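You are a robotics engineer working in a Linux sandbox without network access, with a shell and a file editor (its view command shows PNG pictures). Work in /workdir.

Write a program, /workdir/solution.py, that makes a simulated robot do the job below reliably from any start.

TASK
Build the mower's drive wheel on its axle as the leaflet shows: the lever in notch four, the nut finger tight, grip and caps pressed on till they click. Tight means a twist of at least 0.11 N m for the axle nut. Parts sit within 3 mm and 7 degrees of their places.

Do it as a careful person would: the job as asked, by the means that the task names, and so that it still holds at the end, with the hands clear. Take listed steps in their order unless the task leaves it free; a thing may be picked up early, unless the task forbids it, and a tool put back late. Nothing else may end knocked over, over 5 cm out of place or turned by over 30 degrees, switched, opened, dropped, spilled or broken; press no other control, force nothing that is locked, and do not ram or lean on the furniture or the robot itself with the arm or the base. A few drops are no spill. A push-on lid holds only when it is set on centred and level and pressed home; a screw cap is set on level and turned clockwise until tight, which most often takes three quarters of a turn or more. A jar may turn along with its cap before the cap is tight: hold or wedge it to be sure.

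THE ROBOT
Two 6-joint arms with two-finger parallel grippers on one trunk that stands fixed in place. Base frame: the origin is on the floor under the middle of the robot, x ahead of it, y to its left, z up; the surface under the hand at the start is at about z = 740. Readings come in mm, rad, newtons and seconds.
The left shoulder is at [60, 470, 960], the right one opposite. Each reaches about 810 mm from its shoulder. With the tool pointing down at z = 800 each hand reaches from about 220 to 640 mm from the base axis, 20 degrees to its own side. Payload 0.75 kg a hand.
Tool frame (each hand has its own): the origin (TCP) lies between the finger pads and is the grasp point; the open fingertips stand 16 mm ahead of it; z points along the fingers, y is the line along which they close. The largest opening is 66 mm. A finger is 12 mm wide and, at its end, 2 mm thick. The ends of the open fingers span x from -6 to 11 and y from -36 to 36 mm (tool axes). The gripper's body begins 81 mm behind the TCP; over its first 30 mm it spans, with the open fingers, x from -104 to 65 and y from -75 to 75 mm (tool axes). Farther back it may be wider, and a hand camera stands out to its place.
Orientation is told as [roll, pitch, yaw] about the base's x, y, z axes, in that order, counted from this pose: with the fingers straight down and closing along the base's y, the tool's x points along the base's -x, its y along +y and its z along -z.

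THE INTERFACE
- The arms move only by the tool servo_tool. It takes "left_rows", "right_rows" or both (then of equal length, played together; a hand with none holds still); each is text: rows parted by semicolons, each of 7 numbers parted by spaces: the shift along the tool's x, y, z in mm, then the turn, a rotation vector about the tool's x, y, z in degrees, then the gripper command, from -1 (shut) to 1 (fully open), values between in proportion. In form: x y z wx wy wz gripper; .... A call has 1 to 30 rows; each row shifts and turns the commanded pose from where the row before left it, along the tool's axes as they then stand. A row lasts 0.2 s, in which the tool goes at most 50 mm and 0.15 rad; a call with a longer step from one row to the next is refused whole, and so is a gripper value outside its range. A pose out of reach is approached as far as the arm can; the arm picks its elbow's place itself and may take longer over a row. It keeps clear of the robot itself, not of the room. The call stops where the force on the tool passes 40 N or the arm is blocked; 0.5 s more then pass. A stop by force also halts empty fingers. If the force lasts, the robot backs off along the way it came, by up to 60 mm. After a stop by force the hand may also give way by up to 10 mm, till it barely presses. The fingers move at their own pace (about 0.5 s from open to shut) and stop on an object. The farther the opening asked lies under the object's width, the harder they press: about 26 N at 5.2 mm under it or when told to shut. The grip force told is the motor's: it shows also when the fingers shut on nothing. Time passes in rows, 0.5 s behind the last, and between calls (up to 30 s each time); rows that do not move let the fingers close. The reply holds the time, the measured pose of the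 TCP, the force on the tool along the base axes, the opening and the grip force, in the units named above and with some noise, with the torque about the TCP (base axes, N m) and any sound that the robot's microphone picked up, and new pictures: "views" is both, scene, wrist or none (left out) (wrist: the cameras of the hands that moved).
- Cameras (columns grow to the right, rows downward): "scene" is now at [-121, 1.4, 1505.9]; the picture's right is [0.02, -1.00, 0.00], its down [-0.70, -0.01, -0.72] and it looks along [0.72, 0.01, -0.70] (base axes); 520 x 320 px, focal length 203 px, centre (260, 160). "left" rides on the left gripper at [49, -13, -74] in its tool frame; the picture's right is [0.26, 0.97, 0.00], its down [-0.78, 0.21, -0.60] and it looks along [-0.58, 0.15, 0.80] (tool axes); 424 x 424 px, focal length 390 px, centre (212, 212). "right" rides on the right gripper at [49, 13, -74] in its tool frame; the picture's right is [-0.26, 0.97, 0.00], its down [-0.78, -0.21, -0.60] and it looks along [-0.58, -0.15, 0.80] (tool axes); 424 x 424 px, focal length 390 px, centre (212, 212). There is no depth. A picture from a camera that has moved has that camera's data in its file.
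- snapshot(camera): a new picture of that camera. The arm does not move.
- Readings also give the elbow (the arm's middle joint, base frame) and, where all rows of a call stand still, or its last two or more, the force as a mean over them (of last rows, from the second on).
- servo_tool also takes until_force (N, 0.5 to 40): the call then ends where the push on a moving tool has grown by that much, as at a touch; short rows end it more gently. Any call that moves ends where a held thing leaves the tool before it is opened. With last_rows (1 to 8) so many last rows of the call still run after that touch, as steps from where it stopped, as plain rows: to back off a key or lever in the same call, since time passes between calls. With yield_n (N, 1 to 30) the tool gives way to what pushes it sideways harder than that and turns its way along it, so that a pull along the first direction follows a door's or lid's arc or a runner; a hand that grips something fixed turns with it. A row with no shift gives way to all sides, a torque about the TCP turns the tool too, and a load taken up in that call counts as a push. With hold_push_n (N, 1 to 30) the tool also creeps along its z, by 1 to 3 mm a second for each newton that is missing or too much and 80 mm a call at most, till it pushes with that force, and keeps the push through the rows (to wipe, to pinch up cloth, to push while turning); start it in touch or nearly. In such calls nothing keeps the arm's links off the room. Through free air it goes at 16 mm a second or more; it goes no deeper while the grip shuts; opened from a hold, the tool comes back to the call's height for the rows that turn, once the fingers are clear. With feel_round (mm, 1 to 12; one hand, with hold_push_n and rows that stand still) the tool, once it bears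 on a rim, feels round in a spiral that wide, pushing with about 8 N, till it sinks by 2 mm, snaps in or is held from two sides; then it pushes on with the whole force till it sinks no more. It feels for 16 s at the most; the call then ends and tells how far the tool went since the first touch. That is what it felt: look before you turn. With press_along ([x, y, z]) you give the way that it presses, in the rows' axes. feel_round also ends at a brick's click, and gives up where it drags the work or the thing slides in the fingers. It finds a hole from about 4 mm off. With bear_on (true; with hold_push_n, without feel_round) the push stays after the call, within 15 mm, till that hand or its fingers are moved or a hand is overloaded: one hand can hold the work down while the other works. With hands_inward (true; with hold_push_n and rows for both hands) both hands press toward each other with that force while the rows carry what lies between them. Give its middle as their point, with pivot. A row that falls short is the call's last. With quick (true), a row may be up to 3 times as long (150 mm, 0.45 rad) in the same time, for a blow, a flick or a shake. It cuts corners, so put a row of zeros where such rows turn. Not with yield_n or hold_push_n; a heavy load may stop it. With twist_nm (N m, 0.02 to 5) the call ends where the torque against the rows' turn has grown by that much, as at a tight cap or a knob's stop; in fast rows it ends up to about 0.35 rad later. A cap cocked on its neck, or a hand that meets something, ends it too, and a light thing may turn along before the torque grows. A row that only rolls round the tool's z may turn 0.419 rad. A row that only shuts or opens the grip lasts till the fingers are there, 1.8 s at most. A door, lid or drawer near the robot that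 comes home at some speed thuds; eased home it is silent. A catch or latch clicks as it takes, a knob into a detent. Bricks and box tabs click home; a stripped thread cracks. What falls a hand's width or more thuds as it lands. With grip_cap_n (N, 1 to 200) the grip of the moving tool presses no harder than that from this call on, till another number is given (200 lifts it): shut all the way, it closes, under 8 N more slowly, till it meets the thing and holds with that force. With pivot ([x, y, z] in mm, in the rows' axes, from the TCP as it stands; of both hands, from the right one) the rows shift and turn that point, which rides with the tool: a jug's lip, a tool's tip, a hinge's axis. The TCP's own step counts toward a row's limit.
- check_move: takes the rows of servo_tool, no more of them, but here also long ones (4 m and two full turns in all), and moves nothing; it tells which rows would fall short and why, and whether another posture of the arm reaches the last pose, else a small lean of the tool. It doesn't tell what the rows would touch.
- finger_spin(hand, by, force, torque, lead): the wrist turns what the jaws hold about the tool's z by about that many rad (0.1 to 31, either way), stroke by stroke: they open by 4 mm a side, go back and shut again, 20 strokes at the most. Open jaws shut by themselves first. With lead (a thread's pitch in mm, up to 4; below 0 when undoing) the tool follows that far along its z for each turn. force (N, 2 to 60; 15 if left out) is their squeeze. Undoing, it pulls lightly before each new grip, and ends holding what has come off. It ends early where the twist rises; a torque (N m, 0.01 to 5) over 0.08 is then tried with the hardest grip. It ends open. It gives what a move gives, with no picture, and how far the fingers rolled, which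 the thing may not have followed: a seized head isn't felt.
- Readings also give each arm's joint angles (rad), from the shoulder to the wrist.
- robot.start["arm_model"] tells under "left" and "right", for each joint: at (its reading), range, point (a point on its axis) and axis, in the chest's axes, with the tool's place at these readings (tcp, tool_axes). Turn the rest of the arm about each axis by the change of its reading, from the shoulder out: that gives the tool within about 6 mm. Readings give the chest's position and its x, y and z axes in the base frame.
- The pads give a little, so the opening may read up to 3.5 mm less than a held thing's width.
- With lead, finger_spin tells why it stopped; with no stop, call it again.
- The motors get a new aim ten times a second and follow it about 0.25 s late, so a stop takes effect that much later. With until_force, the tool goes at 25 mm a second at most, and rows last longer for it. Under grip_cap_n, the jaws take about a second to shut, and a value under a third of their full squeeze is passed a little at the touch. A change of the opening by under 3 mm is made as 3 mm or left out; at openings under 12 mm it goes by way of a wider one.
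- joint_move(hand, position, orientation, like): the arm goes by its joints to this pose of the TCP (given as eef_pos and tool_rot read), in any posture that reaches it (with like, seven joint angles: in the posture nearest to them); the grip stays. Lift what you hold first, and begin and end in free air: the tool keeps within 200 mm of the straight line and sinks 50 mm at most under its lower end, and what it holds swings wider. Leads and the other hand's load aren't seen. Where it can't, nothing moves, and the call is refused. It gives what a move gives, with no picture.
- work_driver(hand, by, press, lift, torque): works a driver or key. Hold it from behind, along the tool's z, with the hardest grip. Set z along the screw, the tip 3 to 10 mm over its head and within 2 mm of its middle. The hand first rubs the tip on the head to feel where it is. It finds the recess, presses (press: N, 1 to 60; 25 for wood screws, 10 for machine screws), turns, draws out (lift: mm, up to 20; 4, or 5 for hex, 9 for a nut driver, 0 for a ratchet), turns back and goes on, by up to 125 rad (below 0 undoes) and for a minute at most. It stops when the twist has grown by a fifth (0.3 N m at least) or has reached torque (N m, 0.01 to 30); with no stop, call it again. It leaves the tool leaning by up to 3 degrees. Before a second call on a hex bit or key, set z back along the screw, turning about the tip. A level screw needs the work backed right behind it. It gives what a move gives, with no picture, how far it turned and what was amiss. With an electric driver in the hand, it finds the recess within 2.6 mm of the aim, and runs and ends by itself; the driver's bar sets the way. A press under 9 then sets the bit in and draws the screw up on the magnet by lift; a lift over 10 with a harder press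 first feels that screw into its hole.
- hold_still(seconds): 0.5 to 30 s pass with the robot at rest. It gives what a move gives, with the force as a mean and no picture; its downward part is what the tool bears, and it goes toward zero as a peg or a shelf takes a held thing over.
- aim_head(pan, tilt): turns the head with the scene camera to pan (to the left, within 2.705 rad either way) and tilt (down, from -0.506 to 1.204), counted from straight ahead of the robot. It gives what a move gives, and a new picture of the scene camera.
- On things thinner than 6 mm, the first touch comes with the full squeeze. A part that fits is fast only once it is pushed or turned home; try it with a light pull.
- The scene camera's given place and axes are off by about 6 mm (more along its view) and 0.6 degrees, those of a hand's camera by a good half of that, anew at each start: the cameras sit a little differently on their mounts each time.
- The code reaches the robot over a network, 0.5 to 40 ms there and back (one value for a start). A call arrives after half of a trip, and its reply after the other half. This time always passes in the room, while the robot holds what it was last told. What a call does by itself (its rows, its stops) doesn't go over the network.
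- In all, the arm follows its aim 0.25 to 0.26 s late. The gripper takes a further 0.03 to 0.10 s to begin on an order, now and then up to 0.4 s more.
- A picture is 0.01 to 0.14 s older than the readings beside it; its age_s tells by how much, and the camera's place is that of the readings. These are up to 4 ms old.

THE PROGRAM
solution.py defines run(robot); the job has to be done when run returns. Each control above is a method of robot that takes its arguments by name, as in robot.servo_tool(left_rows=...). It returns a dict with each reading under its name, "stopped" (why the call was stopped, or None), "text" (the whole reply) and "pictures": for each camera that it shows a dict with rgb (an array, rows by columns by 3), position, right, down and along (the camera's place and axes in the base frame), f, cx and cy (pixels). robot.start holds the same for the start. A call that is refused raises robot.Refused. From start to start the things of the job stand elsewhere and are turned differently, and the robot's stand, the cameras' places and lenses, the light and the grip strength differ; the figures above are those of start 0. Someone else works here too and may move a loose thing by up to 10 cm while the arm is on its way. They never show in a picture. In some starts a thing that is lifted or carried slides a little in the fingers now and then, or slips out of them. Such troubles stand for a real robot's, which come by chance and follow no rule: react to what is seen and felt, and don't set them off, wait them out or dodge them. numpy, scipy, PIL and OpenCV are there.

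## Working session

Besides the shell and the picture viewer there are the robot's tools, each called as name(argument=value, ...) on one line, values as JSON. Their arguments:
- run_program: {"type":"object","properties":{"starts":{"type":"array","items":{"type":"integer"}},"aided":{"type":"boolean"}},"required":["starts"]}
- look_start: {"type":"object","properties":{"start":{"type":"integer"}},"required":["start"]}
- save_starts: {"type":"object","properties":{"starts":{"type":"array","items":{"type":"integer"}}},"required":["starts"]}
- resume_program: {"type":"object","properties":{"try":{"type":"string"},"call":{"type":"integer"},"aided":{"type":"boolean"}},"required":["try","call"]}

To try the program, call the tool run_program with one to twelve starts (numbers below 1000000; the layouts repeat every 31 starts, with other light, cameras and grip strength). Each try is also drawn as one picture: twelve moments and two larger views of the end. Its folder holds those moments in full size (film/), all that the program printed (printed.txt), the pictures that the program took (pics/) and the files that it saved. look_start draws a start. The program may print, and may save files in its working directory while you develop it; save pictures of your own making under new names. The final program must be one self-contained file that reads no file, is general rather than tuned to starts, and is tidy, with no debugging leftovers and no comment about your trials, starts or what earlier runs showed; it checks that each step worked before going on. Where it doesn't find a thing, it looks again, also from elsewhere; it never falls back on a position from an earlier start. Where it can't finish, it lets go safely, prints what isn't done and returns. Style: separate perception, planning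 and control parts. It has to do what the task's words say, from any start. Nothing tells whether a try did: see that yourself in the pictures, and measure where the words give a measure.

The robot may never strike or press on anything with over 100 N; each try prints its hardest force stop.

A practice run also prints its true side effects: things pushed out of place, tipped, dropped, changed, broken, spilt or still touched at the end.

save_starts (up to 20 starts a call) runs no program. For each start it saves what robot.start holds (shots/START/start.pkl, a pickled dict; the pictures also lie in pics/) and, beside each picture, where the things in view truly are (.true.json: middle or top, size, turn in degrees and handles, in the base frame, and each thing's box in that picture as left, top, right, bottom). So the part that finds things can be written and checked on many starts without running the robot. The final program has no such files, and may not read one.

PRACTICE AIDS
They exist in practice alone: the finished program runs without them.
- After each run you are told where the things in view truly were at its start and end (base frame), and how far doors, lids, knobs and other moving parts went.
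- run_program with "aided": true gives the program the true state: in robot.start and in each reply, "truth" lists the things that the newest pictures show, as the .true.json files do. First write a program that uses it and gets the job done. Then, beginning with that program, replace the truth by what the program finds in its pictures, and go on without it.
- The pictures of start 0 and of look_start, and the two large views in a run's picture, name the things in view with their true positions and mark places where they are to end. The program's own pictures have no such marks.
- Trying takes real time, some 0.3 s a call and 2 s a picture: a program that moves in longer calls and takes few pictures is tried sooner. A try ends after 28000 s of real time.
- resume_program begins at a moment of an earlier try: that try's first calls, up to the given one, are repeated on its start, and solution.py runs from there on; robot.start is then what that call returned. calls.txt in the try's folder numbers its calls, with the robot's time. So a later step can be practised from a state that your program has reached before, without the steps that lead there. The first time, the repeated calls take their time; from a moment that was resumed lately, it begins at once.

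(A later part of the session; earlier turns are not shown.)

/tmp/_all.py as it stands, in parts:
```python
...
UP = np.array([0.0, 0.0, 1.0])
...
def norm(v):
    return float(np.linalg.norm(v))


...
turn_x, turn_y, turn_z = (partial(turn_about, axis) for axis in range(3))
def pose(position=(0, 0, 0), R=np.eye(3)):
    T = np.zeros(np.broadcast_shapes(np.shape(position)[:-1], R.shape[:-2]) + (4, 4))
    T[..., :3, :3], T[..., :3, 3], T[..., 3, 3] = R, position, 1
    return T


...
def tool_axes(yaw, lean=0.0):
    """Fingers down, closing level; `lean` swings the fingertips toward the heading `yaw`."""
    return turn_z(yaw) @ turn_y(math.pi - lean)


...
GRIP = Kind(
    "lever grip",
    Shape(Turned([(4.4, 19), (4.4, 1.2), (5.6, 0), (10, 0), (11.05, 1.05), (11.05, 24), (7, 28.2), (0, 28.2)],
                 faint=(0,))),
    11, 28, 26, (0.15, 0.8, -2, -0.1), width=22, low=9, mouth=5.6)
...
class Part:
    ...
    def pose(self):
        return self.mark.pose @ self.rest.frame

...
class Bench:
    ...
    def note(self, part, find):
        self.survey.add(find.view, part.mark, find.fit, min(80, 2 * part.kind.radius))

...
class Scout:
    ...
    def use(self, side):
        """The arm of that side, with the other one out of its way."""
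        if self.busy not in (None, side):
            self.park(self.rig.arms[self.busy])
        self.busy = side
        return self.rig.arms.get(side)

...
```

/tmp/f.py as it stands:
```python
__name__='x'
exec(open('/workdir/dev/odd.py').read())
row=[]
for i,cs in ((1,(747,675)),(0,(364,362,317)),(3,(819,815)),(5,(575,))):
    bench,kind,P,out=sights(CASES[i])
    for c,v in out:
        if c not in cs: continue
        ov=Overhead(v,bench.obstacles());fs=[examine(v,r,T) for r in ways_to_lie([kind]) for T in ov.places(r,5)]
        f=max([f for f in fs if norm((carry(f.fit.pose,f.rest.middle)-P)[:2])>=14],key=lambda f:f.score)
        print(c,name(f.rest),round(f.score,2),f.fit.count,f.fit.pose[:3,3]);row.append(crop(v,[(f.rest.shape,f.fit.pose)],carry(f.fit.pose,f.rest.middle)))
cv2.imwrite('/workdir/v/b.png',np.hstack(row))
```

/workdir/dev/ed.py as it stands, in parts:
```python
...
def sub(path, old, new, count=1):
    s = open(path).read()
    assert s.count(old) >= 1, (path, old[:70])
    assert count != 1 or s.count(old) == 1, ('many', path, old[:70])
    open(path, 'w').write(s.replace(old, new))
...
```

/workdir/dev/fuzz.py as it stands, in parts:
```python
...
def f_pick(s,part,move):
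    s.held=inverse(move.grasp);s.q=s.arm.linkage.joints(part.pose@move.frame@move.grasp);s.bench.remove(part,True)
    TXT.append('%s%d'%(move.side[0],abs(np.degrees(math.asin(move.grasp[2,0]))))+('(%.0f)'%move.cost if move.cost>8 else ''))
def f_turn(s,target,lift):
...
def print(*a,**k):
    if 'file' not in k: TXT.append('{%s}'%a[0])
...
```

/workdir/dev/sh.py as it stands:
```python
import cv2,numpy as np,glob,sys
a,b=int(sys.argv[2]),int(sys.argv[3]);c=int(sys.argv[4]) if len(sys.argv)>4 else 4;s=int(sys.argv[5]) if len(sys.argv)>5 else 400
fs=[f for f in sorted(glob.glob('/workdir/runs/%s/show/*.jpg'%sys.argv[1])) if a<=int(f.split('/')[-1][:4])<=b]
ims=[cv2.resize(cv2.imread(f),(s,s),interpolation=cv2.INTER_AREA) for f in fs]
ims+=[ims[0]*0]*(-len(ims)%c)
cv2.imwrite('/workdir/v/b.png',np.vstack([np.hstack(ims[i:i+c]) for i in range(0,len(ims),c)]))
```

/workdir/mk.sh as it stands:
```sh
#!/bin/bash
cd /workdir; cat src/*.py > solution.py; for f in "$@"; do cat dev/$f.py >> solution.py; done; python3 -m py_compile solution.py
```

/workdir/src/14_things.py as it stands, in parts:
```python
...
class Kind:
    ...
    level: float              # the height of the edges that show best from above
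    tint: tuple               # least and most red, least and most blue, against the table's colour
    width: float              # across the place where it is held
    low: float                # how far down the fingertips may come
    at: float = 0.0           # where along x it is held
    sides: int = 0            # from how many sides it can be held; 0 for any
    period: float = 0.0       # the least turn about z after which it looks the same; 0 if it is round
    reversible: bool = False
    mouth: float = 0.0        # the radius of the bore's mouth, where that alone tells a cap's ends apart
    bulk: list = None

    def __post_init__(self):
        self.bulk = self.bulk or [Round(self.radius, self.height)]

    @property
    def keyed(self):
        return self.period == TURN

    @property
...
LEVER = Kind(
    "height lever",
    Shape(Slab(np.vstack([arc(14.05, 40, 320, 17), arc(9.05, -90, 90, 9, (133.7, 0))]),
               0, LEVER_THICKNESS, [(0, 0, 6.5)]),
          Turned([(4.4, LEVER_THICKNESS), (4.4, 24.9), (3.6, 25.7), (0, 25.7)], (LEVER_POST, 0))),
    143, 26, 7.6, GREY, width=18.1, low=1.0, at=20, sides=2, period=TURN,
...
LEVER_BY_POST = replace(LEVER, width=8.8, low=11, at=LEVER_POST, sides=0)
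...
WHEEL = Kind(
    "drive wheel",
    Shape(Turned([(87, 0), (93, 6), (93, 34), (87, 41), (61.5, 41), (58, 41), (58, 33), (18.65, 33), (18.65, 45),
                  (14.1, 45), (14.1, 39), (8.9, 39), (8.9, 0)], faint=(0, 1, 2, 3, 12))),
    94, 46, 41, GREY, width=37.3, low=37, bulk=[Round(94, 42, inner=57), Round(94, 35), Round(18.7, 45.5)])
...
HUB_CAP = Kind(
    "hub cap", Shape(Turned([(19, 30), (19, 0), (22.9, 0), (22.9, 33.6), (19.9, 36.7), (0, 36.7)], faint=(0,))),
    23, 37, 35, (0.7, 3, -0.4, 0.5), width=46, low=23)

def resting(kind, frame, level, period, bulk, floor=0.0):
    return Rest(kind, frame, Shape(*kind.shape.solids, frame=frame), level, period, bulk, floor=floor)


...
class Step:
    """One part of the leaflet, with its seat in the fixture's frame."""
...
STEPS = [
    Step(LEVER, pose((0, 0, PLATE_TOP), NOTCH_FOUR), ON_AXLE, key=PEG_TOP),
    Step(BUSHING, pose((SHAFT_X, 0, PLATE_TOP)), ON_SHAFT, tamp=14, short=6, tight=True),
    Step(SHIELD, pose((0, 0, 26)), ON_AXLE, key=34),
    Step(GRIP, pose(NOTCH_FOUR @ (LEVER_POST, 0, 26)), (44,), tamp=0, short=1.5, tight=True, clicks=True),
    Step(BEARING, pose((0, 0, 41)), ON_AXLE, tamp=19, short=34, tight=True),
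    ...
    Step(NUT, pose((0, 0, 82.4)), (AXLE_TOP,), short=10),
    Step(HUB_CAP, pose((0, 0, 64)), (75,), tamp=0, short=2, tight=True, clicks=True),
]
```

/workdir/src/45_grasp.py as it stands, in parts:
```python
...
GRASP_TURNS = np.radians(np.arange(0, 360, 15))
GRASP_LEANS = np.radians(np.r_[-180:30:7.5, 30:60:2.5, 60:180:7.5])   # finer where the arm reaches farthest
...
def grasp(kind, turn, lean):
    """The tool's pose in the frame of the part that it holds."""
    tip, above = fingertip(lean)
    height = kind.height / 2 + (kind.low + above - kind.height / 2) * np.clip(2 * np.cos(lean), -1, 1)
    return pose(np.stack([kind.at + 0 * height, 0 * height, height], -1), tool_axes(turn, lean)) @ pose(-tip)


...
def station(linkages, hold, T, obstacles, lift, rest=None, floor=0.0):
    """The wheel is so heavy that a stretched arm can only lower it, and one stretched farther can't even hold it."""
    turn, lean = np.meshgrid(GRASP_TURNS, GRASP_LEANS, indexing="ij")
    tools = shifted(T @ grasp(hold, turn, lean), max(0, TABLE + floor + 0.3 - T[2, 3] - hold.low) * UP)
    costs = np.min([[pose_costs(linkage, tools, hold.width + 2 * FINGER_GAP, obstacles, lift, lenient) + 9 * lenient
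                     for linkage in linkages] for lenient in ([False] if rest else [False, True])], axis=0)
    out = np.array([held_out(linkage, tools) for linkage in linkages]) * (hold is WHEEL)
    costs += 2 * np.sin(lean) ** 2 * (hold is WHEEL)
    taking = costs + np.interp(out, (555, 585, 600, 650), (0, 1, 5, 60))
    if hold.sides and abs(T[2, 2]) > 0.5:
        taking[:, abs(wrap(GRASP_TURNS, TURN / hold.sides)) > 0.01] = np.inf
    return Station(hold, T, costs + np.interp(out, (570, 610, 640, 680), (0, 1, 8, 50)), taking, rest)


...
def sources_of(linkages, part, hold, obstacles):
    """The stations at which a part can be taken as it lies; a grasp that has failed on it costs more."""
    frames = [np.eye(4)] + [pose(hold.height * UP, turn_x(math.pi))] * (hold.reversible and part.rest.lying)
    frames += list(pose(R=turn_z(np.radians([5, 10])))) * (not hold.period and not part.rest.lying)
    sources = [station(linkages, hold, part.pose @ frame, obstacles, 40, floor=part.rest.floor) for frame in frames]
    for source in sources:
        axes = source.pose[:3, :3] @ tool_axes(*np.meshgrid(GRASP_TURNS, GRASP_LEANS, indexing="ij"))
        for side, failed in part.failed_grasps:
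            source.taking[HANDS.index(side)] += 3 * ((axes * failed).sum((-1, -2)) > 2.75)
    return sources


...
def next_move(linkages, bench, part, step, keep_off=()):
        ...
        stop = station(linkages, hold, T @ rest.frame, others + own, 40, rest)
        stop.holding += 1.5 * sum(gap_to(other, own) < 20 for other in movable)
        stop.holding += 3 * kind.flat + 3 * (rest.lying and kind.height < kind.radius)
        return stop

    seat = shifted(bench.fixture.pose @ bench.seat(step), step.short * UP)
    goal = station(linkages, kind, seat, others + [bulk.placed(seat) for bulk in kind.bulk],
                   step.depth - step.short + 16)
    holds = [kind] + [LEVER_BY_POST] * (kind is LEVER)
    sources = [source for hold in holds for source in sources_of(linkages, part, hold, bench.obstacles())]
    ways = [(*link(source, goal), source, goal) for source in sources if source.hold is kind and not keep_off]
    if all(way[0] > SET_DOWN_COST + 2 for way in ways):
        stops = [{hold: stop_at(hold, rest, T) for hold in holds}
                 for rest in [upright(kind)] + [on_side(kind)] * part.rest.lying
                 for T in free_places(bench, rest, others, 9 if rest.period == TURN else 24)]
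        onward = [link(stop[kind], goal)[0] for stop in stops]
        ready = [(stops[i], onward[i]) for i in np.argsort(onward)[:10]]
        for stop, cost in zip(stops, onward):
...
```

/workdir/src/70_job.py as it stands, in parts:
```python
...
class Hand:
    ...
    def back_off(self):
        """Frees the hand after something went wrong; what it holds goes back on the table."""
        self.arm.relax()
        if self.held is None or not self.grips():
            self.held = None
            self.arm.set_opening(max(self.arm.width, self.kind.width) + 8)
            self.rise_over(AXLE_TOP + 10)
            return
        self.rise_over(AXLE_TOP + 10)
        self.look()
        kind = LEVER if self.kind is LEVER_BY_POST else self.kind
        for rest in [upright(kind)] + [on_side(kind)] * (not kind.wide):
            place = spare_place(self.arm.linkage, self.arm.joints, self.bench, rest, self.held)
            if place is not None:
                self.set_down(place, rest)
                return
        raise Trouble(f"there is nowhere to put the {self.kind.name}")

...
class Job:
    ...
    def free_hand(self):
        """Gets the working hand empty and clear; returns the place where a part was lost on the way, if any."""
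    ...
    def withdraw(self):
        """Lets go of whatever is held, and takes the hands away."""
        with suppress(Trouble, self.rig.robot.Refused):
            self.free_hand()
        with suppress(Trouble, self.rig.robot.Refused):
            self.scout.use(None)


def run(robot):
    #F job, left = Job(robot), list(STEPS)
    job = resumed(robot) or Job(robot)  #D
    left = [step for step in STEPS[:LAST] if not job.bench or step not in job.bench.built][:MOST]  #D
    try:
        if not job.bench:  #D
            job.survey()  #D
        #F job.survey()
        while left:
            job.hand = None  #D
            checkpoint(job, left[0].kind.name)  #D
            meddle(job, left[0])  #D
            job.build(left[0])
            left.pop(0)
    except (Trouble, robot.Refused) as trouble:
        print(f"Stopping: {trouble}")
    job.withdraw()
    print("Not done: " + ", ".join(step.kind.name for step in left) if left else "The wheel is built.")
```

```bash
cd /workdir; cp -r src src_043; python3 - <<'E'
exec(open('/workdir/dev/ed.py').read())
sub('src/14_things.py','''    mouth: float = 0.0        # the radius of the bore's mouth, where that alone tells a cap's ends apart
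''','''    mouth: float = 0.0        # the radius of the bore's mouth, where that alone tells a cap's ends apart
    endwise: bool = False     # it is held from end to end
''')
sub('src/14_things.py','''def resting(kind, frame, level, period, bulk, floor=0.0):''','''@cache
def by_ends(kind):
    return replace(kind, width=kind.height, low=kind.height / 2, endwise=True)


def resting(kind, frame, level, period, bulk, floor=0.0):''')
sub('src/14_things.py','''    Step(HUB_CAP, pose((0, 0, 64)), (75,), tamp=0, short=2, tight=True, clicks=True),
]
''','''    Step(HUB_CAP, pose((0, 0, 64)), (75,), tamp=0, short=2, tight=True, clicks=True),
]
KINDS = {step.kind.name: step.kind for step in STEPS}
''')
sub('src/45_grasp.py','''    """The tool's pose in the frame of the part that it holds."""
''','''    """The tool's pose in the frame of the part that it holds."""
    if kind.endwise:
        across = turn_z(turn) @ turn_x(np.copysign(math.pi / 2, lean))
        return pose(kind.low * UP, across) @ pose((-3.15, 0, 0.75 * kind.radius - 16.3))
''')
sub('src/45_grasp.py','''    costs += 2 * np.sin(lean) ** 2 * (hold is WHEEL)
''','''    costs += 2 * np.sin(lean) ** 2 * (hold is WHEEL) + 2.5 * hold.endwise
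''')
sub('src/45_grasp.py','''        axes = source.pose[:3, :3] @ tool_axes(*np.meshgrid(GRASP_TURNS, GRASP_LEANS, indexing="ij"))
''','''        axes = (source.pose @ grasp(hold, *np.meshgrid(GRASP_TURNS, GRASP_LEANS, indexing="ij")))[..., :3, :3]
''')
sub('src/45_grasp.py','''    holds = [kind] + [LEVER_BY_POST] * (kind is LEVER)
''','''    holds = [kind, LEVER_BY_POST] if kind is LEVER else [kind] + [by_ends(kind)] * (part.rest.lying and not kind.flat)
''')
sub('src/70_job.py','''        kind = LEVER if self.kind is LEVER_BY_POST else self.kind
''','''        kind = KINDS[self.kind.name]
''')
sub('src/70_job.py','''        with suppress(Trouble, self.rig.robot.Refused):
            self.free_hand()
        with suppress(Trouble, self.rig.robot.Refused):
            self.scout.use(None)''','''        with suppress(Exception):
            self.free_hand()
        with suppress(Exception):
            self.scout.use(None)''')
sub('src/70_job.py','''    except (Trouble, robot.Refused) as trouble:
        print(f"Stopping: {trouble}")''','''    except Exception as trouble:
        note(_tb.format_exc()[-900:])  #D
        print(f"Stopping: {trouble}")''')
E
cat dev/lib.py | head -30; export OMP_NUM_THREADS=1 OPENBLAS_NUM_THREADS=1; sed -i "s/    TXT.append('%s%d'%(move.side\[0\],abs/    TXT.append('E'*move.hold.endwise+'%s%d'%(move.side[0],abs/" dev/fuzz.py; GAP=7 timeout 560 python3 dev/fuzz.py 141 142 108 109 120 100 2>&1 | cut -c1-900
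```

```text
import glob,pickle,json,sys,os,time
def load(upto=99):
    src=''.join(open(f).read() for f in sorted(glob.glob('/workdir/src/*.py')) if int(os.path.basename(f)[:2])<=upto)
    open('/tmp/_all.py','w').write(src)
    exec(compile(src,'/tmp/_all.py','exec'),sys._getframe(1).f_globals)
import numpy as np,cv2
np.set_printoptions(precision=2,suppress=True,linewidth=200)
def pic(path):
    c=json.load(open(path[:-4]+'.json'));c['rgb']=cv2.imread(path)[...,::-1].copy();return c
def draw(view,sets,k=2,box=None,gam=0.75):
    im=(255*(view.rgb[...,::-1]/255.)**gam).astype('u1')
    x0,y0,x1,y1=[int(v) for v in (box if box is not None else (0,0,im.shape[1],im.shape[0]))]
    pad=400;im=cv2.copyMakeBorder(im,pad,pad,pad,pad,cv2.BORDER_CONSTANT)
    im=cv2.resize(im[y0+pad:y1+pad,x0+pad:x1+pad],None,fx=k,fy=k,interpolation=cv2.INTER_CUBIC)
    cols=[(255,255,0),(255,0,255),(0,255,0),(0,128,255)]
    for i,P in enumerate(sets):
        if len(P)==0: continue
        for u,v in (view.project(P)-[x0,y0])*k:
            if 0<=u<im.shape[1]-1 and 0<=v<im.shape[0]-1:
                im[int(v-.5):int(v-.5)+2,int(u-.5):int(u-.5)+2]=cols[i%4]
    return im
def tile(ims,cols,out='/workdir/v/b.png',scale=1):
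    h=max(i.shape[0] for i in ims);w=max(i.shape[1] for i in ims)
    W=np.zeros((h*((len(ims)+cols-1)//cols),w*cols,3),'u1')
    for i,m in enumerate(ims): W[h*(i//cols):h*(i//cols)+m.shape[0],w*(i%cols):w*(i%cols)+m.shape[1]]=m
    if scale!=1: W=cv2.resize(W,None,fx=scale,fy=scale,interpolation=cv2.INTER_AREA)
    cv2.imwrite(out,W)

def scatter(sets,title='',w=500,h=420):
    im=np.full((h,w,3),255,'u1');P=np.vstack(sets);lo,hi=P.min(0),P.max(0);lo,hi=lo-(hi-lo)*.05,hi+(hi-lo)*.05
142 ok [504. -16.]  0:r29 1:r37 2:r22 3:Er0(24)>grip r44 4:l22 5:r29 6:~l22 7:l22 8:r29 9:l29 10:l22 11:l22 12:l22 13:l22 51s
141 ok [552.  33.]  0:r0>lever r37 1:r7>bushing l22 2:r37 3:Er0(13)>grip r44 4:~l22 5:r7>washer l22 6:l22 7:r7>gear l22 8:r7>cap l22 9:r7>cap l29 10:l22 11:l22 12:l22 13:l22 54s
109 ok [457. -60.]  0:l22>lever r0 1:r7 2:r7 3:Er0(13)>grip r44 4:l29 5:r15 6:l29 7:r15 8:r15 9:~l37 10:l45 11:l22 12:~r7 13:r7 35s
108 ok [402. -12.]  0:r0 1:l7 2:r7 3:~Er0(14)>grip r44 4:~r7 5:r15 6:l15 7:r15 8:r15 9:r22>bearing l15 10:~r7 11:l15 12:l15 13:r7 45s
100 ok [ 399. -117.]  0:r7 1:r15 2:~r7 3:r52 4:~r7 5:r7 6:r22 7:r7 8:r7 9:l37 10:r7 11:l29 12:l29 13:r7 28s
120 ok [398. -11.]  0:r15 1:r15 2:~r7 3:Er0(14)>grip r44 4:r7 5:r15 6:l15 7:r15 8:r15 9:r7>cap l15 10:l15 11:l15 12:~l22 13:r7 49s
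```

```bash
cd /workdir; cat > dev/opt_ends.py <<'E'

LAST=4
_sources_of=sources_of;_FIRST=[]
def sources_of(linkages,part,hold,obstacles):
    s=_sources_of(linkages,part,hold,obstacles)
    if part.kind is GRIP:
        if not _FIRST: _FIRST.append(part.middle)
        if hold is GRIP and norm(part.middle-_FIRST[0])<15:
            for x in s: x.taking[:]=np.inf
    return s
E
./mk.sh devtail opt_ends
```

```text
(no output)
```

run_program(starts=[165,132,168,139,28], aided=true)

```text
start 165: the program ran to its end; ended at 651 s after 315 calls; force stops 0; side effects: none; picture: runs/044_start165/film.png
truly, at the start (base frame, mm): bronze bushing middle [394.0, -121.0, 748.0], turned 23.0 degrees; height lever middle [489.0, -294.0, 753.0], turned -45.0 degrees; dust shield middle [409.0, -492.0, 747.0], turned -172.0 degrees; bronze washer middle [355.0, -400.0, 755.0], turned -90.0 degrees; pinion gear middle [604.0, -432.0, 747.0], turned -68.0 degrees; ball bearing middle [353.0, 111.0, 744.0], turned 73.0 degrees; ball bearing middle [354.0, -213.0, 744.0], turned -108.0 degrees; spacer sleeve middle [355.0, 348.0, 750.0], turned 116.0 degrees; drive wheel middle [516.0, 236.0, 763.0], turned 21.0 degrees; steel washer middle [350.0, 255.0, 755.0], turned -90.0 degrees; lever grip middle [727.0, -460.0, 751.0], turned 169.0 degrees; axle nut middle [524.0, 74.0, 745.0], turned -166.0 degrees; hub cap middle [674.0, -280.0, 758.0], turned 19.0 degrees
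truly, at the end (base frame, mm): height lever middle [483.0, -177.0, 771.0], turned -106.0 degrees; dust shield middle [500.0, -114.0, 773.0], turned -90.0 degrees; bronze washer middle [355.0, -400.0, 755.0], turned -90.0 degrees; pinion gear middle [604.0, -432.0, 747.0], turned -68.0 degrees; ball bearing middle [353.0, 111.0, 744.0], turned 73.0 degrees; drive wheel middle [516.0, 236.0, 763.0], turned 21.0 degrees; lever grip middle [465.0, -242.0, 780.0], turned -25.0 degrees; pinion cap middle [514.0, -496.0, 744.0], turned -164.0 degrees; axle nut middle [524.0, 74.0, 745.0], turned -166.0 degrees; hub cap middle [674.0, -280.0, 758.0], turned 19.0 degrees; sump cover middle [402.0, -814.0, 766.0], turned -90.0 degrees; crank gear middle [550.0, -720.0, 751.0], turned -55.0 degrees
the dust shield is not where it was
there is no way to take the lever grip
The wheel is built.

start 132: the program ran to its end; ended at 891 s after 398 calls; force stops 0; side effects: none; picture: runs/044_start132/film.png
truly, at the start (base frame, mm): bronze bushing middle [324.0, -156.0, 748.0], turned -169.0 degrees; height lever middle [590.0, -126.0, 753.0], turned -71.0 degrees; dust shield middle [530.0, -353.0, 747.0], turned 49.0 degrees; pinion gear middle [259.0, -289.0, 747.0], turned -114.0 degrees; ball bearing middle [273.0, 137.0, 744.0], turned 51.0 degrees; drive wheel middle [507.0, 143.0, 763.0], turned 165.0 degrees; lever grip middle [643.0, -242.0, 751.0], turned -102.0 degrees; pinion cap middle [402.0, -290.0, 744.0], turned -98.0 degrees; hub cap middle [287.0, -78.0, 758.0], turned -13.0 degrees
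truly, at the end (base frame, mm): height lever middle [433.0, -127.0, 771.0], turned -106.0 degrees; dust shield middle [450.0, -65.0, 773.0], turned -91.0 degrees; bronze washer middle [305.0, -350.0, 755.0], turned -90.0 degrees; pinion gear middle [259.0, -289.0, 747.0], turned -114.0 degrees; ball bearing middle [273.0, 137.0, 744.0], turned 51.0 degrees; ball bearing middle [326.0, 2.0, 744.0], turned 167.0 degrees; drive wheel middle [442.0, 251.0, 763.0], turned 169.0 degrees; lever grip middle [414.0, -192.0, 780.0], turned -30.0 degrees; hub cap middle [287.0, -78.0, 758.0], turned -13.0 degrees; sump cover middle [352.0, -764.0, 766.0], turned -90.0 degrees; crank gear middle [500.0, -670.0, 751.0], turned -55.0 degrees; drive pulley middle [575.0, -665.0, 749.0], turned -90.0 degrees
the lever grip is the wrong way round in the fingers
there is no way to take the lever grip
there is no way to take the lever grip
the lever grip is not where it was
The wheel is built.

start 168: the program ran to its end; ended at 520 s after 255 calls; force stops 0; side effects: none; picture: runs/044_start168/film.png
truly, at the start (base frame, mm): bronze bushing middle [294.0, -112.0, 748.0], turned -150.0 degrees; height lever middle [311.0, -216.0, 753.0], turned 129.0 degrees; dust shield middle [477.0, -395.0, 747.0], turned 166.0 degrees; pinion gear middle [319.0, -493.0, 747.0], turned -36.0 degrees; ball bearing middle [234.0, 66.0, 744.0], turned -128.0 degrees; ball bearing middle [350.0, 95.0, 744.0], turned 79.0 degrees; drive wheel middle [485.0, 216.0, 763.0], turned 96.0 degrees; lever grip middle [579.0, -545.0, 751.0], turned -145.0 degrees; pinion cap middle [689.0, -321.0, 744.0], turned 131.0 degrees; axle nut middle [405.0, 77.0, 745.0], turned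 23.0 degrees; hub cap middle [414.0, 1.0, 758.0], turned -45.0 degrees; leaflet middle [730.0, -38.0, 873.0], turned -94.0 degrees
truly, at the end (base frame, mm): height lever middle [382.0, -177.0, 771.0], turned -106.0 degrees; dust shield middle [400.0, -115.0, 773.0], turned -90.0 degrees; pinion gear middle [319.0, -493.0, 747.0], turned -36.0 degrees; ball bearing middle [234.0, 66.0, 744.0], turned -128.0 degrees; ball bearing middle [350.0, 95.0, 744.0], turned 79.0 degrees; drive wheel middle [485.0, 216.0, 763.0], turned 96.0 degrees; lever grip middle [363.0, -242.0, 780.0], turned 114.0 degrees; pinion cap middle [689.0, -321.0, 744.0], turned 131.0 degrees; axle nut middle [405.0, 77.0, 745.0], turned 23.0 degrees; hub cap middle [414.0, 1.0, 758.0], turned -45.0 degrees; crank gear middle [450.0, -720.0, 751.0], turned -55.0 degrees; sump cover middle [302.0, -814.0, 766.0], turned -90.0 degrees; drive pulley middle [525.0, -715.0, 749.0], turned -90.0 degrees
The wheel is built.

start 139: the program ran to its end; ended at 612 s after 288 calls; force stops 0; side effects: none; picture: runs/044_start139/film.png
truly, at the start (base frame, mm): bronze bushing middle [519.0, -328.0, 748.0], turned 149.0 degrees; height lever middle [575.0, -377.0, 753.0], turned -2.0 degrees; dust shield middle [409.0, -341.0, 747.0], turned 86.0 degrees; pinion gear middle [489.0, -511.0, 747.0], turned -149.0 degrees; ball bearing middle [611.0, -65.0, 744.0], turned 57.0 degrees; ball bearing middle [315.0, 12.0, 744.0], turned -166.0 degrees; spacer sleeve middle [353.0, 214.0, 750.0], turned -91.0 degrees; drive wheel middle [554.0, 163.0, 763.0], turned 82.0 degrees; lever grip middle [259.0, -261.0, 751.0], turned -66.0 degrees; pinion cap middle [340.0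, -123.0, 744.0], turned 81.0 degrees; axle nut middle [268.0, 28.0, 745.0], turned -13.0 degrees; hub cap middle [408.0, -202.0, 758.0], turned 126.0 degrees
truly, at the end (base frame, mm): height lever middle [432.0, -127.0, 771.0], turned -106.0 degrees; dust shield middle [450.0, -65.0, 773.0], turned -90.0 degrees; bronze washer middle [305.0, -350.0, 755.0], turned -90.0 degrees; pinion gear middle [489.0, -511.0, 747.0], turned -149.0 degrees; ball bearing middle [611.0, -65.0, 744.0], turned 57.0 degrees; ball bearing middle [315.0, 12.0, 744.0], turned -166.0 degrees; spacer sleeve middle [353.0, 214.0, 750.0], turned -91.0 degrees; drive wheel middle [554.0, 163.0, 763.0], turned 82.0 degrees; steel washer middle [300.0, 305.0, 755.0], turned -90.0 degrees; lever grip middle [413.0, -191.0, 780.0], turned -45.0 degrees; hub cap middle [474.0, -241.0, 758.0], turned 116.0 degrees; sump cover middle [352.0, -764.0, 766.0], turned -90.0 degrees; crank gear middle [500.0, -670.0, 751.0], turned -55.0 degrees; drive pulley middle [575.0, -665.0, 749.0], turned -90.0 degrees
the height lever is not in the fingers, which stand at 0 mm
The wheel is built.

start 28: the program ran to its end; ended at 555 s after 263 calls; force stops 0; side effects: none; picture: runs/044_start28/film.png
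truly, at the start (base frame, mm): bronze bushing middle [496.0, -494.0, 748.0], turned -173.0 degrees; height lever middle [660.0, -231.0, 753.0], turned 109.0 degrees; dust shield middle [392.0, -548.0, 747.0], turned -168.0 degrees; pinion gear middle [346.0, -192.0, 747.0], turned -152.0 degrees; ball bearing middle [378.0, -1.0, 744.0], turned 94.0 degrees; ball bearing middle [425.0, 340.0, 744.0], turned -69.0 degrees; spacer sleeve middle [408.0, 171.0, 750.0], turned 165.0 degrees; drive wheel middle [567.0, 146.0, 763.0], turned 39.0 degrees; steel washer middle [350.0, 255.0, 755.0], turned -90.0 degrees; lever grip middle [439.0, -267.0, 751.0], turned -82.0 degrees; pinion cap middle [519.0, -289.0, 744.0], turned -154.0 degrees; axle nut middle [327.0, 298.0, 745.0], turned 177.0 degrees; hub cap middle [642.0, -69.0, 758.0], turned -11.0 degrees
truly, at the end (base frame, mm): height lever middle [482.0, -177.0, 771.0], turned -106.0 degrees; dust shield middle [500.0, -115.0, 773.0], turned -90.0 degrees; bronze washer middle [355.0, -400.0, 755.0], turned -90.0 degrees; pinion gear middle [346.0, -192.0, 747.0], turned -152.0 degrees; ball bearing middle [378.0, -1.0, 744.0], turned 94.0 degrees; ball bearing middle [425.0, 340.0, 744.0], turned -69.0 degrees; spacer sleeve middle [408.0, 171.0, 750.0], turned 165.0 degrees; drive wheel middle [567.0, 146.0, 763.0], turned 39.0 degrees; lever grip middle [463.0, -241.0, 780.0], turned -29.0 degrees; axle nut middle [327.0, 298.0, 745.0], turned 177.0 degrees; hub cap middle [642.0, -69.0, 758.0], turned -11.0 degrees; sump cover middle [402.0, -814.0, 766.0], turned -90.0 degrees; crank gear middle [550.0, -720.0, 751.0], turned -55.0 degrees
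The wheel is built.
```

```bash
cd /workdir; for r in 165 132 168 139 28; do echo "=== $r"; grep -nE "lever grip|PRINT|STOP|held|SOUND|Traceback|Error" runs/044_start$r/notes.txt | awk '/lever grip.*cost|CHECKPOINT lever grip/{f=1} f' | cut -c1-170 | head -50; done | head -c 14000
```

```text
=== 165
207: 201 CHECKPOINT lever grip
208: 201 PRINT there is no way to take the lever grip
216: 214   closer lever grip [ 0. 11.] [ 729.2 -476.1] 0.74 0.55
219: 216   closer lever grip [ 0. 11.] [ 729.5 -476.5] 0.75 0.69
222: 216   found lever grip 0.75 [ 0. 11.] [ 729.5 -476.5  753. ] -2
223: 216 lever grip right cost 9.3 lean -60.0 via [359.9 -73.9 751. ]
231: 226   shut lever grip 21.1 off [-0.3 -0.  -1.3 -0.2  0.1 -0.1]
232: 228   held 0.56 439 21.1 [-0.5 -0.3 -0.2  0.  -1.7  0. ]
234: 231   held 0.61 437 21.1 [ 0.   0.  -0.1 -0.  -0.  -0.1]
236: 238 lever grip right cost 3.3 lean 45.0 via None
243: 248   shut lever grip 20.8 off [-0.3  0.   0.1 -0.2 -0.   0.2]
244: 250   held 0.78 189 20.8 [-0.8 -0.2  1.7 -0.3 -1.7 -0.3]
246: 253   held 0.82 192 20.8 [ 0.8  0.  -0.3  0.2  1.3  0.2]
253: 260   held 0.81 192 20.8 [ 0.   0.1 -0.  -0.1  0.1 -0.1]
263: 272   held 0.76 190 20.8 [ 0.6 -0.1  0.5  0.3  2.3  0.3]
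265: 273   held 0.8 191 20.8 [ 0.  -0.  -0.1  0.1  0.   0.1]
275: 284   held 0.72 194 21.1 [ 1.   0.   0.6 -0.3  3.6 -0.2]
293: 308 SOUND heard: snap
298: 313   built lever grip 0.68 0.68 141 [ 0.2  1.2 -0.2 -1.7 -0.3  0.2]
301: 315 PRINT The wheel is built.
=== 132
215: 225 CHECKPOINT lever grip
216: 225 lever grip right cost 13.0 lean 0.0 via [ 478. -254.  751.]
222: 233   shut lever grip 27.2 off [ 1.3 -0.   0.3  0.3  0.3  0.5]
223: 235   held 0.45 330 27.2 [-0.3 -0.2 -0.5  0.3  0.  -0.1]
225: 237   held 0.42 302 27.2 [-0.1 -3.7  0.2 -2.7 -0.  -1.4]
227: 243 lever grip right cost 3.3 lean 45.0 via None
234: 253   shut lever grip 20.5 off [ 1.4  0.1 -0.7  0.1  0.1 -0.6]
235: 255   held 0.63 188 20.5 [-0.6  0.1  0.7 -0.4 -0.7 -0.4]
237: 258   held 0.69 186 20.5 [0.7 0.  0.  0.1 1.4 0.1]
238: 258 PRINT the lever grip is the wrong way round in the fingers
239: 262   held 0.54 367 20.5 [-1.1  0.3  0.6 -0.1  0.3 -0.1]
241: 265   held 0.53 365 20.5 [-0.7 -0.2  1.2  0.2 -1.5  0.2]
243: 272 PRINT there is no way to take the lever grip
247: 276   closer lever grip [ 0. 11.] [576.7 -26.6] 0.7 0.69
250: 278   closer lever grip [ 0. 11.] [576.7 -26.6] 0.7 0.67
253: 278   found lever grip 0.7 [ 0. 11.] [576.7 -26.6 753. ] 90
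254: 278 PRINT there is no way to take the lever grip
264: 292   closer lever grip [ 0. 11.] [558.6  -8.9] 0.76 0.73
267: 295   closer lever grip [ 0. 11.] [558.6  -8.9] 0.76 0.69
270: 295   found lever grip 0.76 [ 0. 11.] [558.6  -8.9 753. ] 101
280: 307   held 0.57 442 37.7 [ 1.1 -0.1  0.3 -0.  -0.4  0. ]
282: 309   held 0.58 442 37.7 [ 0. -0. -0.  0.  0.  0.]
284: 315 lever grip left cost 17.2 lean -50.0 via [258.  32. 740.]
291: 325   shut lever grip 20.7 off [ 0.1 -0.  -1.1  0.1  0.3  0.1]
292: 327   held 0.73 241 20.7 [-0.4  0.1  1.1  0.   1.9 -0. ]
294: 331   held 0.67 236 20.7 [-0.3  0.3  0.8 -0.1  0.2  0.2]
296: 338 lever grip right cost 0.2 lean 7.0 via None
300: 342 PRINT the lever grip is not where it was
304: 349   closer lever grip [1. 0.] [287.  -32.3] 0.71 0.74
308: 353   closer lever grip [1. 0.] [288.  -32.4] 0.74 0.7
311: 353   found lever grip 0.74 [1. 0.] [288.  -32.4 766. ] -4
312: 353 lever grip right cost 0.2 lean 7.0 via None
319: 363   shut lever grip 20.7 off [ 1.8 -0.  -0.4  0.1  0.2  0.1]
320: 365   held 0.79 194 20.7 [-0.4 -0.4  2.   0.7  0.1  0.1]
322: 367   held 0.74 194 20.7 [-0.1 -0.1  0.3  0.1 -0.1  0. ]
339: 389 SOUND heard: snap
344: 394   built lever grip 0.58 0.58 144 [-0.   1.  -0.5 -2.7 -1.4 -0.1]
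348: 396   built lever grip 0.77 0.77 141 [-0.4  0.3 -1.6 -1.6 -1.3  0. ]
351: 398 PRINT The wheel is built.
=== 168
191: 188 CHECKPOINT lever grip
192: 188 lever grip right cost 12.6 lean 0.0 via [ 420.1 -310.1  751. ]
198: 196   shut lever grip 27.1 off [-1.1  0.   0.8 -0.2 -0.3 -0.2]
199: 198   held 0.76 313 27.1 [-0.6 -0.7  0.9 -0.4  0.   0.9]
201: 201   held 0.71 216 27.1 [-0.2 -0.   0.2  0.2  0.   0. ]
203: 207 lever grip right cost 3.4 lean 45.0 via None
211: 217   shut lever grip 20.8 off [ 0.2  0.  -0.5  0.3  0.7 -0.4]
212: 219   held 0.74 196 20.8 [-0.4 -0.6  0.9  0.1 -0.7  0.1]
214: 221   held 0.82 198 20.8 [ 0.6  0.1 -0.1 -0.   1.1 -0. ]
224: 232   held 0.81 198 20.8 [ 0.   0.  -0.  -0.1  0.  -0.1]
235: 248 SOUND heard: snap
240: 253   built lever grip 0.73 0.73 143 [-0.1  0.9 -0.4 -0.8 -0.8  0.1]
243: 255 PRINT The wheel is built.
=== 139
216: 222 CHECKPOINT lever grip
217: 222 lever grip right cost 12.7 lean 0.0 via [ 383.9 -289.9  751. ]
223: 230   shut lever grip 27.2 off [ 2.2  0.   0.7 -0.1 -0.5  0.1]
224: 232   held 0.81 223 27.2 [ 0.  -0.1  0.2  0.7  0.   0.3]
226: 234   held 0.8 223 27.2 [ 0.  -0.  -0.1  0.2  0.   0. ]
228: 240 lever grip right cost 3.4 lean 45.0 via None
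234: 249   shut lever grip 20.8 off [ 0.5 -0.1 -0.7  0.2 -0.1  0.5]
235: 251   held 0.87 192 20.8 [-0.3 -0.1  0.3 -0.3 -0.2 -0.3]
237: 253   held 0.9 192 20.8 [ 0.6 -0.1  0.4  0.3  0.3  0.3]
242: 258   held 0.9 192 20.8 [ 0. -0. -0.  0. -0.  0.]
259: 281 SOUND heard: snap
264: 286   built lever grip 0.8 0.8 141 [ 0.3  1.2 -0.5 -1.2  0.1  0.1]
267: 288 PRINT The wheel is built.
=== 28
73:  54 lever grip right cost 12.4 lean 0.0 via [407.9 -73.9 751. ]
81:  65   shut lever grip 27.1 off [ 2.1  0.  -0.2  0.  -0.1 -0.2]
82:  67   held 0.7 238 27.1 [-0.1 -0.   0.   0.4 -0.   0.8]
84:  69   held 0.64 238 27.1 [ 0.1 -0.1 -0.1  0.5  0.   0.3]
93:  86   held 0.66 155 8.8 [-0.7 -0.4 -0.2 -0.2 -1.1  0.2]
95:  89   held 0.47 156 8.8 [-0.2 -0.1  0.5  0.1 -0.1  0. ]
104: 105   held 0.64 245 17.1 [ 0.4 -0.4 -0.6  0.2 -1.1  0.4]
106: 107   held 0.72 246 17.1 [ 0.7  0.1 -0.7  0.2  0.1 -0.2]
130: 134   held 0.75 316 18.5 [ 0.4 -0.2 -0.7  0.8 -1.   0.1]
132: 137   held 0.6 314 18.5 [ 0.1  0.1  0.  -0.4  0.8 -0.1]
182: 191   held 0.58 354 20.1 [-0.2 -0.1 -0.3  0.1  0.1 -0. ]
184: 193   held 0.58 354 20.1 [ 0.1 -0.1  0.1 -0.1 -0.3 -0.2]
203: 214 CHECKPOINT lever grip
204: 214 lever grip right cost 3.2 lean 45.0 via None
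210: 223   shut lever grip 20.7 off [-0.7 -0.1  0.6  0.7  0.  -0.1]
211: 225   held 0.67 200 20.7 [-0.7 -0.2  1.2 -0.1 -0.7 -0.1]
213: 228   held 0.7 198 20.7 [ 0.6  0.1 -0.3 -0.   1.  -0. ]
233: 254 SOUND heard: snap
238: 259   built lever grip 0.6 0.6 143 [ 0.1  1.   0.1 -2.3 -0.8 -0.2]
242: 261   built lever grip 0.77 0.77 143 [ 0.1  0.3 -1.3 -1.5 -0.7  0. ]
245: 263 PRINT The wheel is built.
```

```bash
cd /workdir; grep -n "found lever grip" runs/044_start132/notes.txt | head -2; sed -n 215,300p runs/044_start132/notes.txt | grep -v "line up\|aim" | cut -c1-200; python3 dev/sh.py 044_start132 225 272 4 380 2>&1 | tail -3
```

```text
76:  63   found lever grip 0.67 [ 0. 11.] [ 640.7 -239.7  753. ] -103
253: 278   found lever grip 0.7 [ 0. 11.] [576.7 -26.6 753. ] 90
 225 CHECKPOINT lever grip
 225 lever grip right cost 13.0 lean 0.0 via [ 478. -254.  751.]
 227   confirm 0.45 0.53 [-2.3 -4.4 -0.2]
 232     lower [0.9 0.7 0.6] 1.4
 233   shut lever grip 27.2 off [ 1.3 -0.   0.3  0.3  0.3  0.5]
 235   held 0.45 330 27.2 [-0.3 -0.2 -0.5  0.3  0.  -0.1]
 237   held 0.42 302 27.2 [-0.1 -3.7  0.2 -2.7 -0.  -1.4]
 243   confirm 0.34 0.49 [-1.8 -1.1 -0.6]
 243 lever grip right cost 3.3 lean 45.0 via None
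 246   confirm 0.66 0.52 [-0.1  2.3  0.1]
 252     lower [1.2 1.3 1. ] 1.6
 253   shut lever grip 20.5 off [ 1.4  0.1 -0.7  0.1  0.1 -0.6]
 255   held 0.63 188 20.5 [-0.6  0.1  0.7 -0.4 -0.7 -0.4]
 258   held 0.69 186 20.5 [0.7 0.  0.  0.1 1.4 0.1]
 258 PRINT the lever grip is the wrong way round in the fingers
 262   held 0.54 367 20.5 [-1.1  0.3  0.6 -0.1  0.3 -0.1]
 265   held 0.53 365 20.5 [-0.7 -0.2  1.2  0.2 -1.5  0.2]
 272   confirm 0.63 0.63 [-1.5  1.9 -1. ]
 272 PRINT there is no way to take the lever grip
 274   hunt 1 of 1 left (0, 1223)
 276   closer lever grip [ 0. 11.] [576.7 -26.6] 0.7 0.69
 276   hunt 1 of 1 left (0, 1218)
 278   closer lever grip [ 0. 11.] [576.7 -26.6] 0.7 0.67
 278   hunt 1 of 1 left (0, 1218)
 278   rivals [(np.float64(0.69), np.float64(0.7), 0, 0.0, 577.0, -27.0), (np.float64(0.69), np.float64(0.69), 0, 0.0, 577.0, -27.0), (np.float64(0.68), np.float64(0.69), 0, 0.0, 577.0, -27.0), (np.fl
 278   found lever grip 0.7 [ 0. 11.] [576.7 -26.6 753. ] 90
 278 PRINT there is no way to take the lever grip
 284     lower [-0.8 -1.3 -2.8] 0.3
 285     lower [0.7 0.8 6.2] -1.9
 286     lower [-0.4 -0.1  0.7] 2.2
 290   hunt 1 of 1 left (0, 1223)
 292   closer lever grip [ 0. 11.] [558.6  -8.9] 0.76 0.73
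 292   hunt 1 of 1 left (0, 1223)
 295   closer lever grip [ 0. 11.] [558.6  -8.9] 0.76 0.69
 295   hunt 1 of 1 left (0, 1223)
 295   rivals [(np.float64(0.73), np.float64(0.76), 0, 0.0, 559.0, -9.0), (np.float64(0.73), np.float64(0.76), 0, 0.0, 559.0, -11.0), (np.float64(0.72), np.float64(0.75), 0, 0.0, 559.0, -9.0), (np.flo
 295   found lever grip 0.76 [ 0. 11.] [558.6  -8.9 753. ] 101
 295 drive wheel left cost 8.1 lean -0.0 via [438. 252. 740.]
 299   confirm 0.66 0.66 [1.1 0.2 0.1]
 304     lower [ 0.6 -2.6  0.4] 1.6
 305   shut drive wheel 37.7 off [-0.1  0.  -0.  -0.   0.6 -0.1]
 307   held 0.57 442 37.7 [ 1.1 -0.1  0.3 -0.  -0.4  0. ]
 309   held 0.58 442 37.7 [ 0. -0. -0.  0.  0.  0.]
 315   confirm 0.66 0.66 [-0.1 -0.   0.1]
 315 lever grip left cost 17.2 lean -50.0 via [258.  32. 740.]
 318   confirm 0.69 0.7 [-0.  -0.3 -0.8]
 322     lower [-1.9 -0.5 -1. ] 1.3
 323     lower [-0.8 -0.6  3.4] -2.5
 324     lower [-1.5 -0.9 -0.6] 1.46
 325   shut lever grip 20.7 off [ 0.1 -0.  -1.1  0.1  0.3  0.1]
 327   held 0.73 241 20.7 [-0.4  0.1  1.1  0.   1.9 -0. ]
 331   held 0.67 236 20.7 [-0.3  0.3  0.8 -0.1  0.2  0.2]
 338   confirm 0.74 0.74 [ 0.5 -0.7  0.4]
 338 lever grip right cost 0.2 lean 7.0 via None
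 342   confirm 0.01 0.0 [4.9 2.5 0. ]
 342 PRINT the lever grip is not where it was
```

View /workdir/v/b.png

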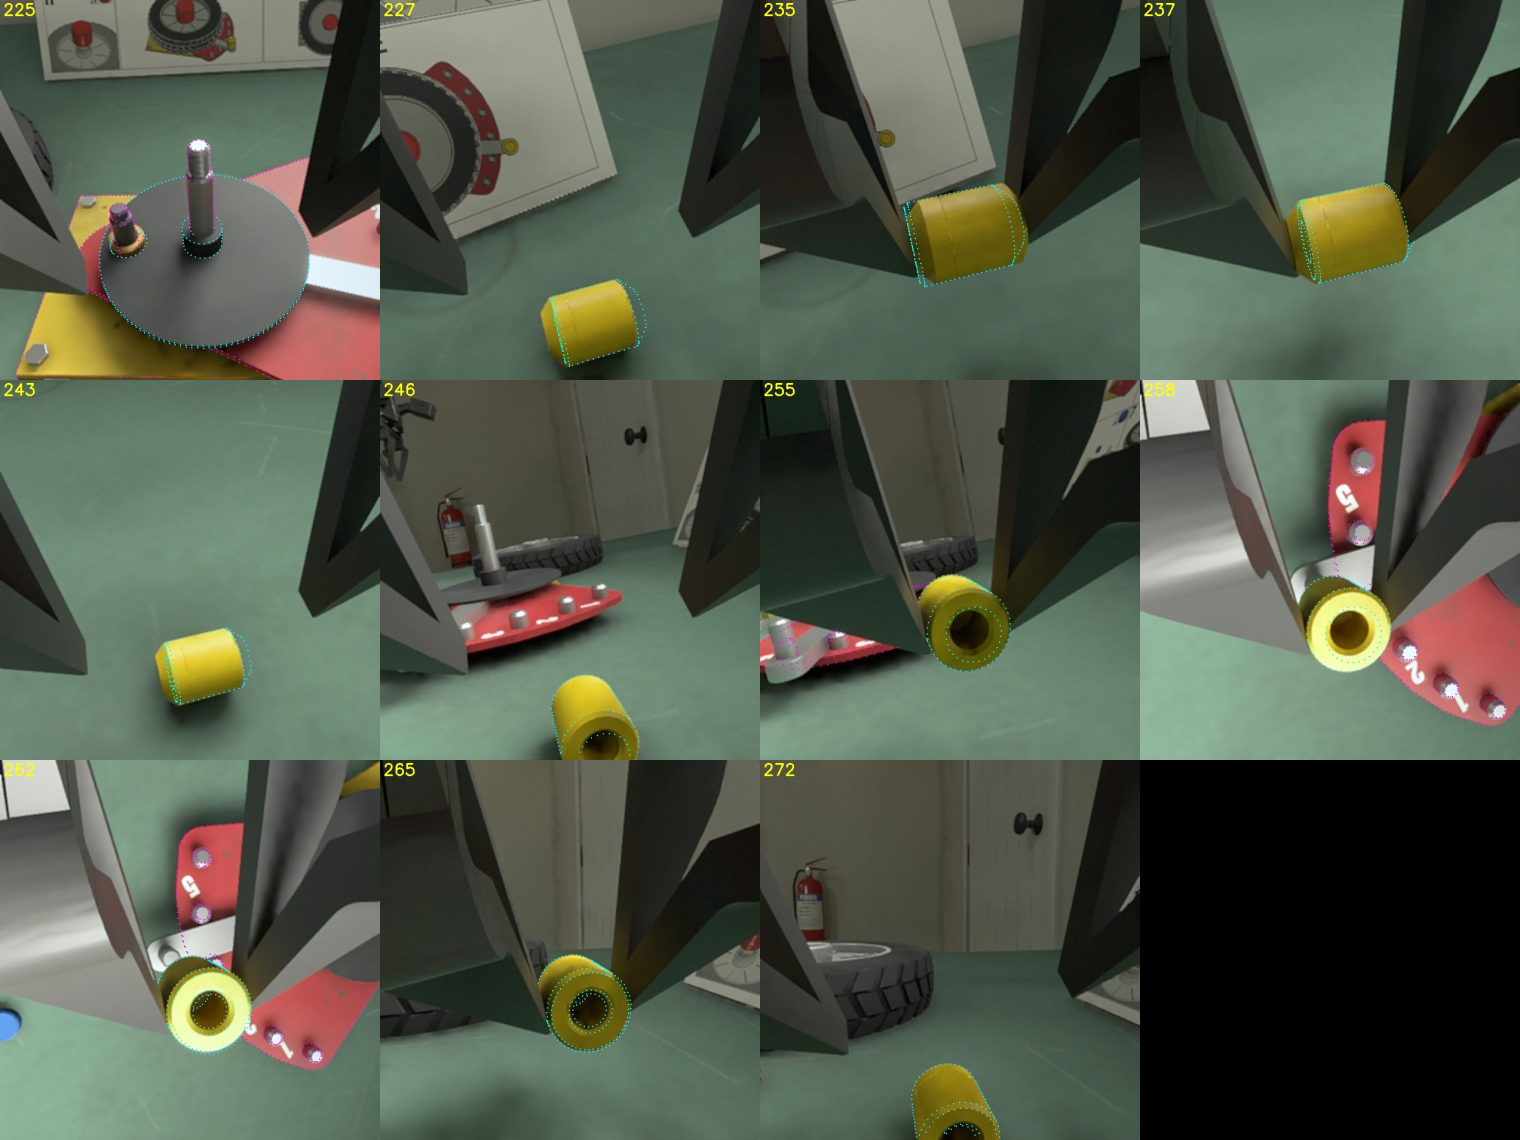

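```bash
cd /workdir; grep -l "wrong way round" runs/*/printed.txt; sed -n '/^def examine/,/^def /p' src/30_find.py; sed -n '/^class Search/,$p' src/30_find.py; grep -n "SURE, \|^SURE\|^FAINT" src/*.py | head; sed -n 40,80p runs/044_start132/notes.txt | grep -n "grip\|hunt" | cut -c1-150; ls runs/044_start132/keep | head -30
```

```text
runs/044_start132/printed.txt
def examine(view, rest, T, reach=5, bodies=(), least_share=0.7):
    """How well a picture bears out a part lying within `reach` pixels of T."""
    seen, top = (carry(place, rest.level * UP) for place in (seek(view, rest.shape, T, reach, bodies, stride=1), T))
    start = shifted(T, view.on_level(view.project(seen), top[2]) - top)
    refine = partial(fit_edges, view, rest.shape, prior=weights(3, 3, 1, 0.01, 0.01, 0.15), bodies=bodies,
                     reaches=(5, 3, 2, 1.5) if rest.kind.wide else (2.5, 1.5))
    fit = refine(start)
    if fit.support < FAINT:
        return Find(rest, view, fit)
    turned = turned_to_hole(view, fit.pose) if rest.kind is SHIELD else fit.pose
    if rest.kind is SHIELD and turned is not None:
        fit = refine(turned)
    score = (min(fit.support, fit.weakest + 0.2) - off_colour(view, rest.kind, fit.pose @ rest.frame)
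             - wrong_way_round(view, rest.kind, fit.pose @ rest.frame)
             - 0.5 * max(0, least_share - share_in_sight(view, rest.shape, fit.pose, bodies))
             - (0.05 + 0.07 * rest.lying if rest.floor else 0.5 * max(0, 0.5 - green_around(view, rest, fit.pose))))
    if rest.lying and not rest.floor:
        likeness = max((overlap(silhouette(view, rest, fit.pose), blob) for blob in blobs_of(view)), default=0)
        score += np.interp(likeness, (0.65, 0.85), (0, 0.25)) * np.interp(score, (0.3, 0.7), (1, 0))
    return Find(rest, view, fit, score if turned is not None else min(score, DOUBTFUL + 0.06))


def has_room(places, floor, taken):
class Search:
    """What the pictures show of some wanted kinds of part, outside the room already taken."""

    def __init__(self, wanted, rests, taken):
        self.wanted, self.rests, self.taken = wanted, rests, taken
        self.finds, self.checks = [], []

    def scan(self, view):
        overhead = Overhead(view, self.taken)
        finds = [examine(view, rest, T) for rest in self.rests
                 for T in overhead.places(rest, 2 if rest.kind.wide else 5)]
        finds += [examine(view, rest, T, 2) for rest in self.rests
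                  if rest.lying and not rest.floor and not rest.kind.wide for T in blob_places(view, rest, self.taken)]
        self.finds += [find for find in finds if find.score > DOUBTFUL]

    def check(self, find, view):
        """Puts a find to the test of a close view."""
        closer = examine(view, find.rest, find.fit.pose, 14, least_share=0.3)
        note("  closer", find.rest.kind.name, find.rest.frame[2, 2:].round(), find.fit.pose[:2, 3], round(find.score, 2), round(closer.score, 2))  #D
        show(view, [(find.rest.shape, closer.fit.pose)])  #D
        self.checks.append((find, closer.score))
        if closer.score > FAINT + 0.05:
            self.finds.append(closer)

    def verdicts(self, find):
        return [score for checked, score in self.checks if find.is_like(checked)]

    def standing(self, find):
        return np.mean([find.score, *self.verdicts(find)])

    def best(self):
        """The best finds that keep off each other, at most one for each part that is wanted."""
        chosen, wanted, taken = [], list(self.wanted), list(self.taken)
        for find in sorted(self.finds, key=lambda find: -self.standing(find) - 0.15 * find.rest.kind.wide):
            if (find.rest.kind in wanted and self.standing(find) > DOUBTFUL - 0.03
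                    and has_room(find.fit.pose[:3, 3], find.rest.floor, taken)):
                chosen.append(find)
                wanted.remove(find.rest.kind)
                taken += find.bulk
        return chosen
src/30_find.py:5:FAINT, DOUBTFUL, SURE = 0.33, 0.45, 0.62
src/35_bench.py:145:    for enough, tips in ((SURE, [0, -8, 8, -18, 18, -30, 30]), (DOUBTFUL, [-42, 42, -54, 54, -66, 66, -80, 80])):
src/70_job.py:669:            views = self.scout.inspect(step, min(SURE, DOUBTFUL + 0.05 * len(troubles)))
1:  43   hunt 5 of 14 left (0, 1205)
2:  43   hunt 6 of 14 left (0, 1162)
3:  43   hunt 8 of 14 left (0, 1129)
6:  45   hunt 10 of 14 left (0, 948)
10:  49   hunt 10 of 14 left (0, 750)
13:  51   hunt 13 of 14 left (0, 596)
15:  53   hunt 13 of 14 left (0, 530)
18:  57   hunt 13 of 14 left (0, 410)
21:  59   hunt 14 of 14 left (0, 314)
25:  63   hunt 14 of 14 left (0, 313)
37:  63   found lever grip 0.67 [ 0. 11.] [ 640.7 -239.7  753. ] -103
0078_held.pkl
0081_held.pkl
0098_held.pkl
0100_held.pkl
0121_built.pkl
0133_held.pkl
0136_held.pkl
0146_held.pkl
0181_built.pkl
0183_built.pkl
0193_held.pkl
0196_held.pkl
0211_held.pkl
0223_built.pkl
0225_built.pkl
0235_held.pkl
0237_held.pkl
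0255_held.pkl
0258_held.pkl
0262_held.pkl
0265_held.pkl
0307_held.pkl
0309_held.pkl
0327_held.pkl
0331_held.pkl
0365_held.pkl
0367_held.pkl
0394_built.pkl
0396_built.pkl
```

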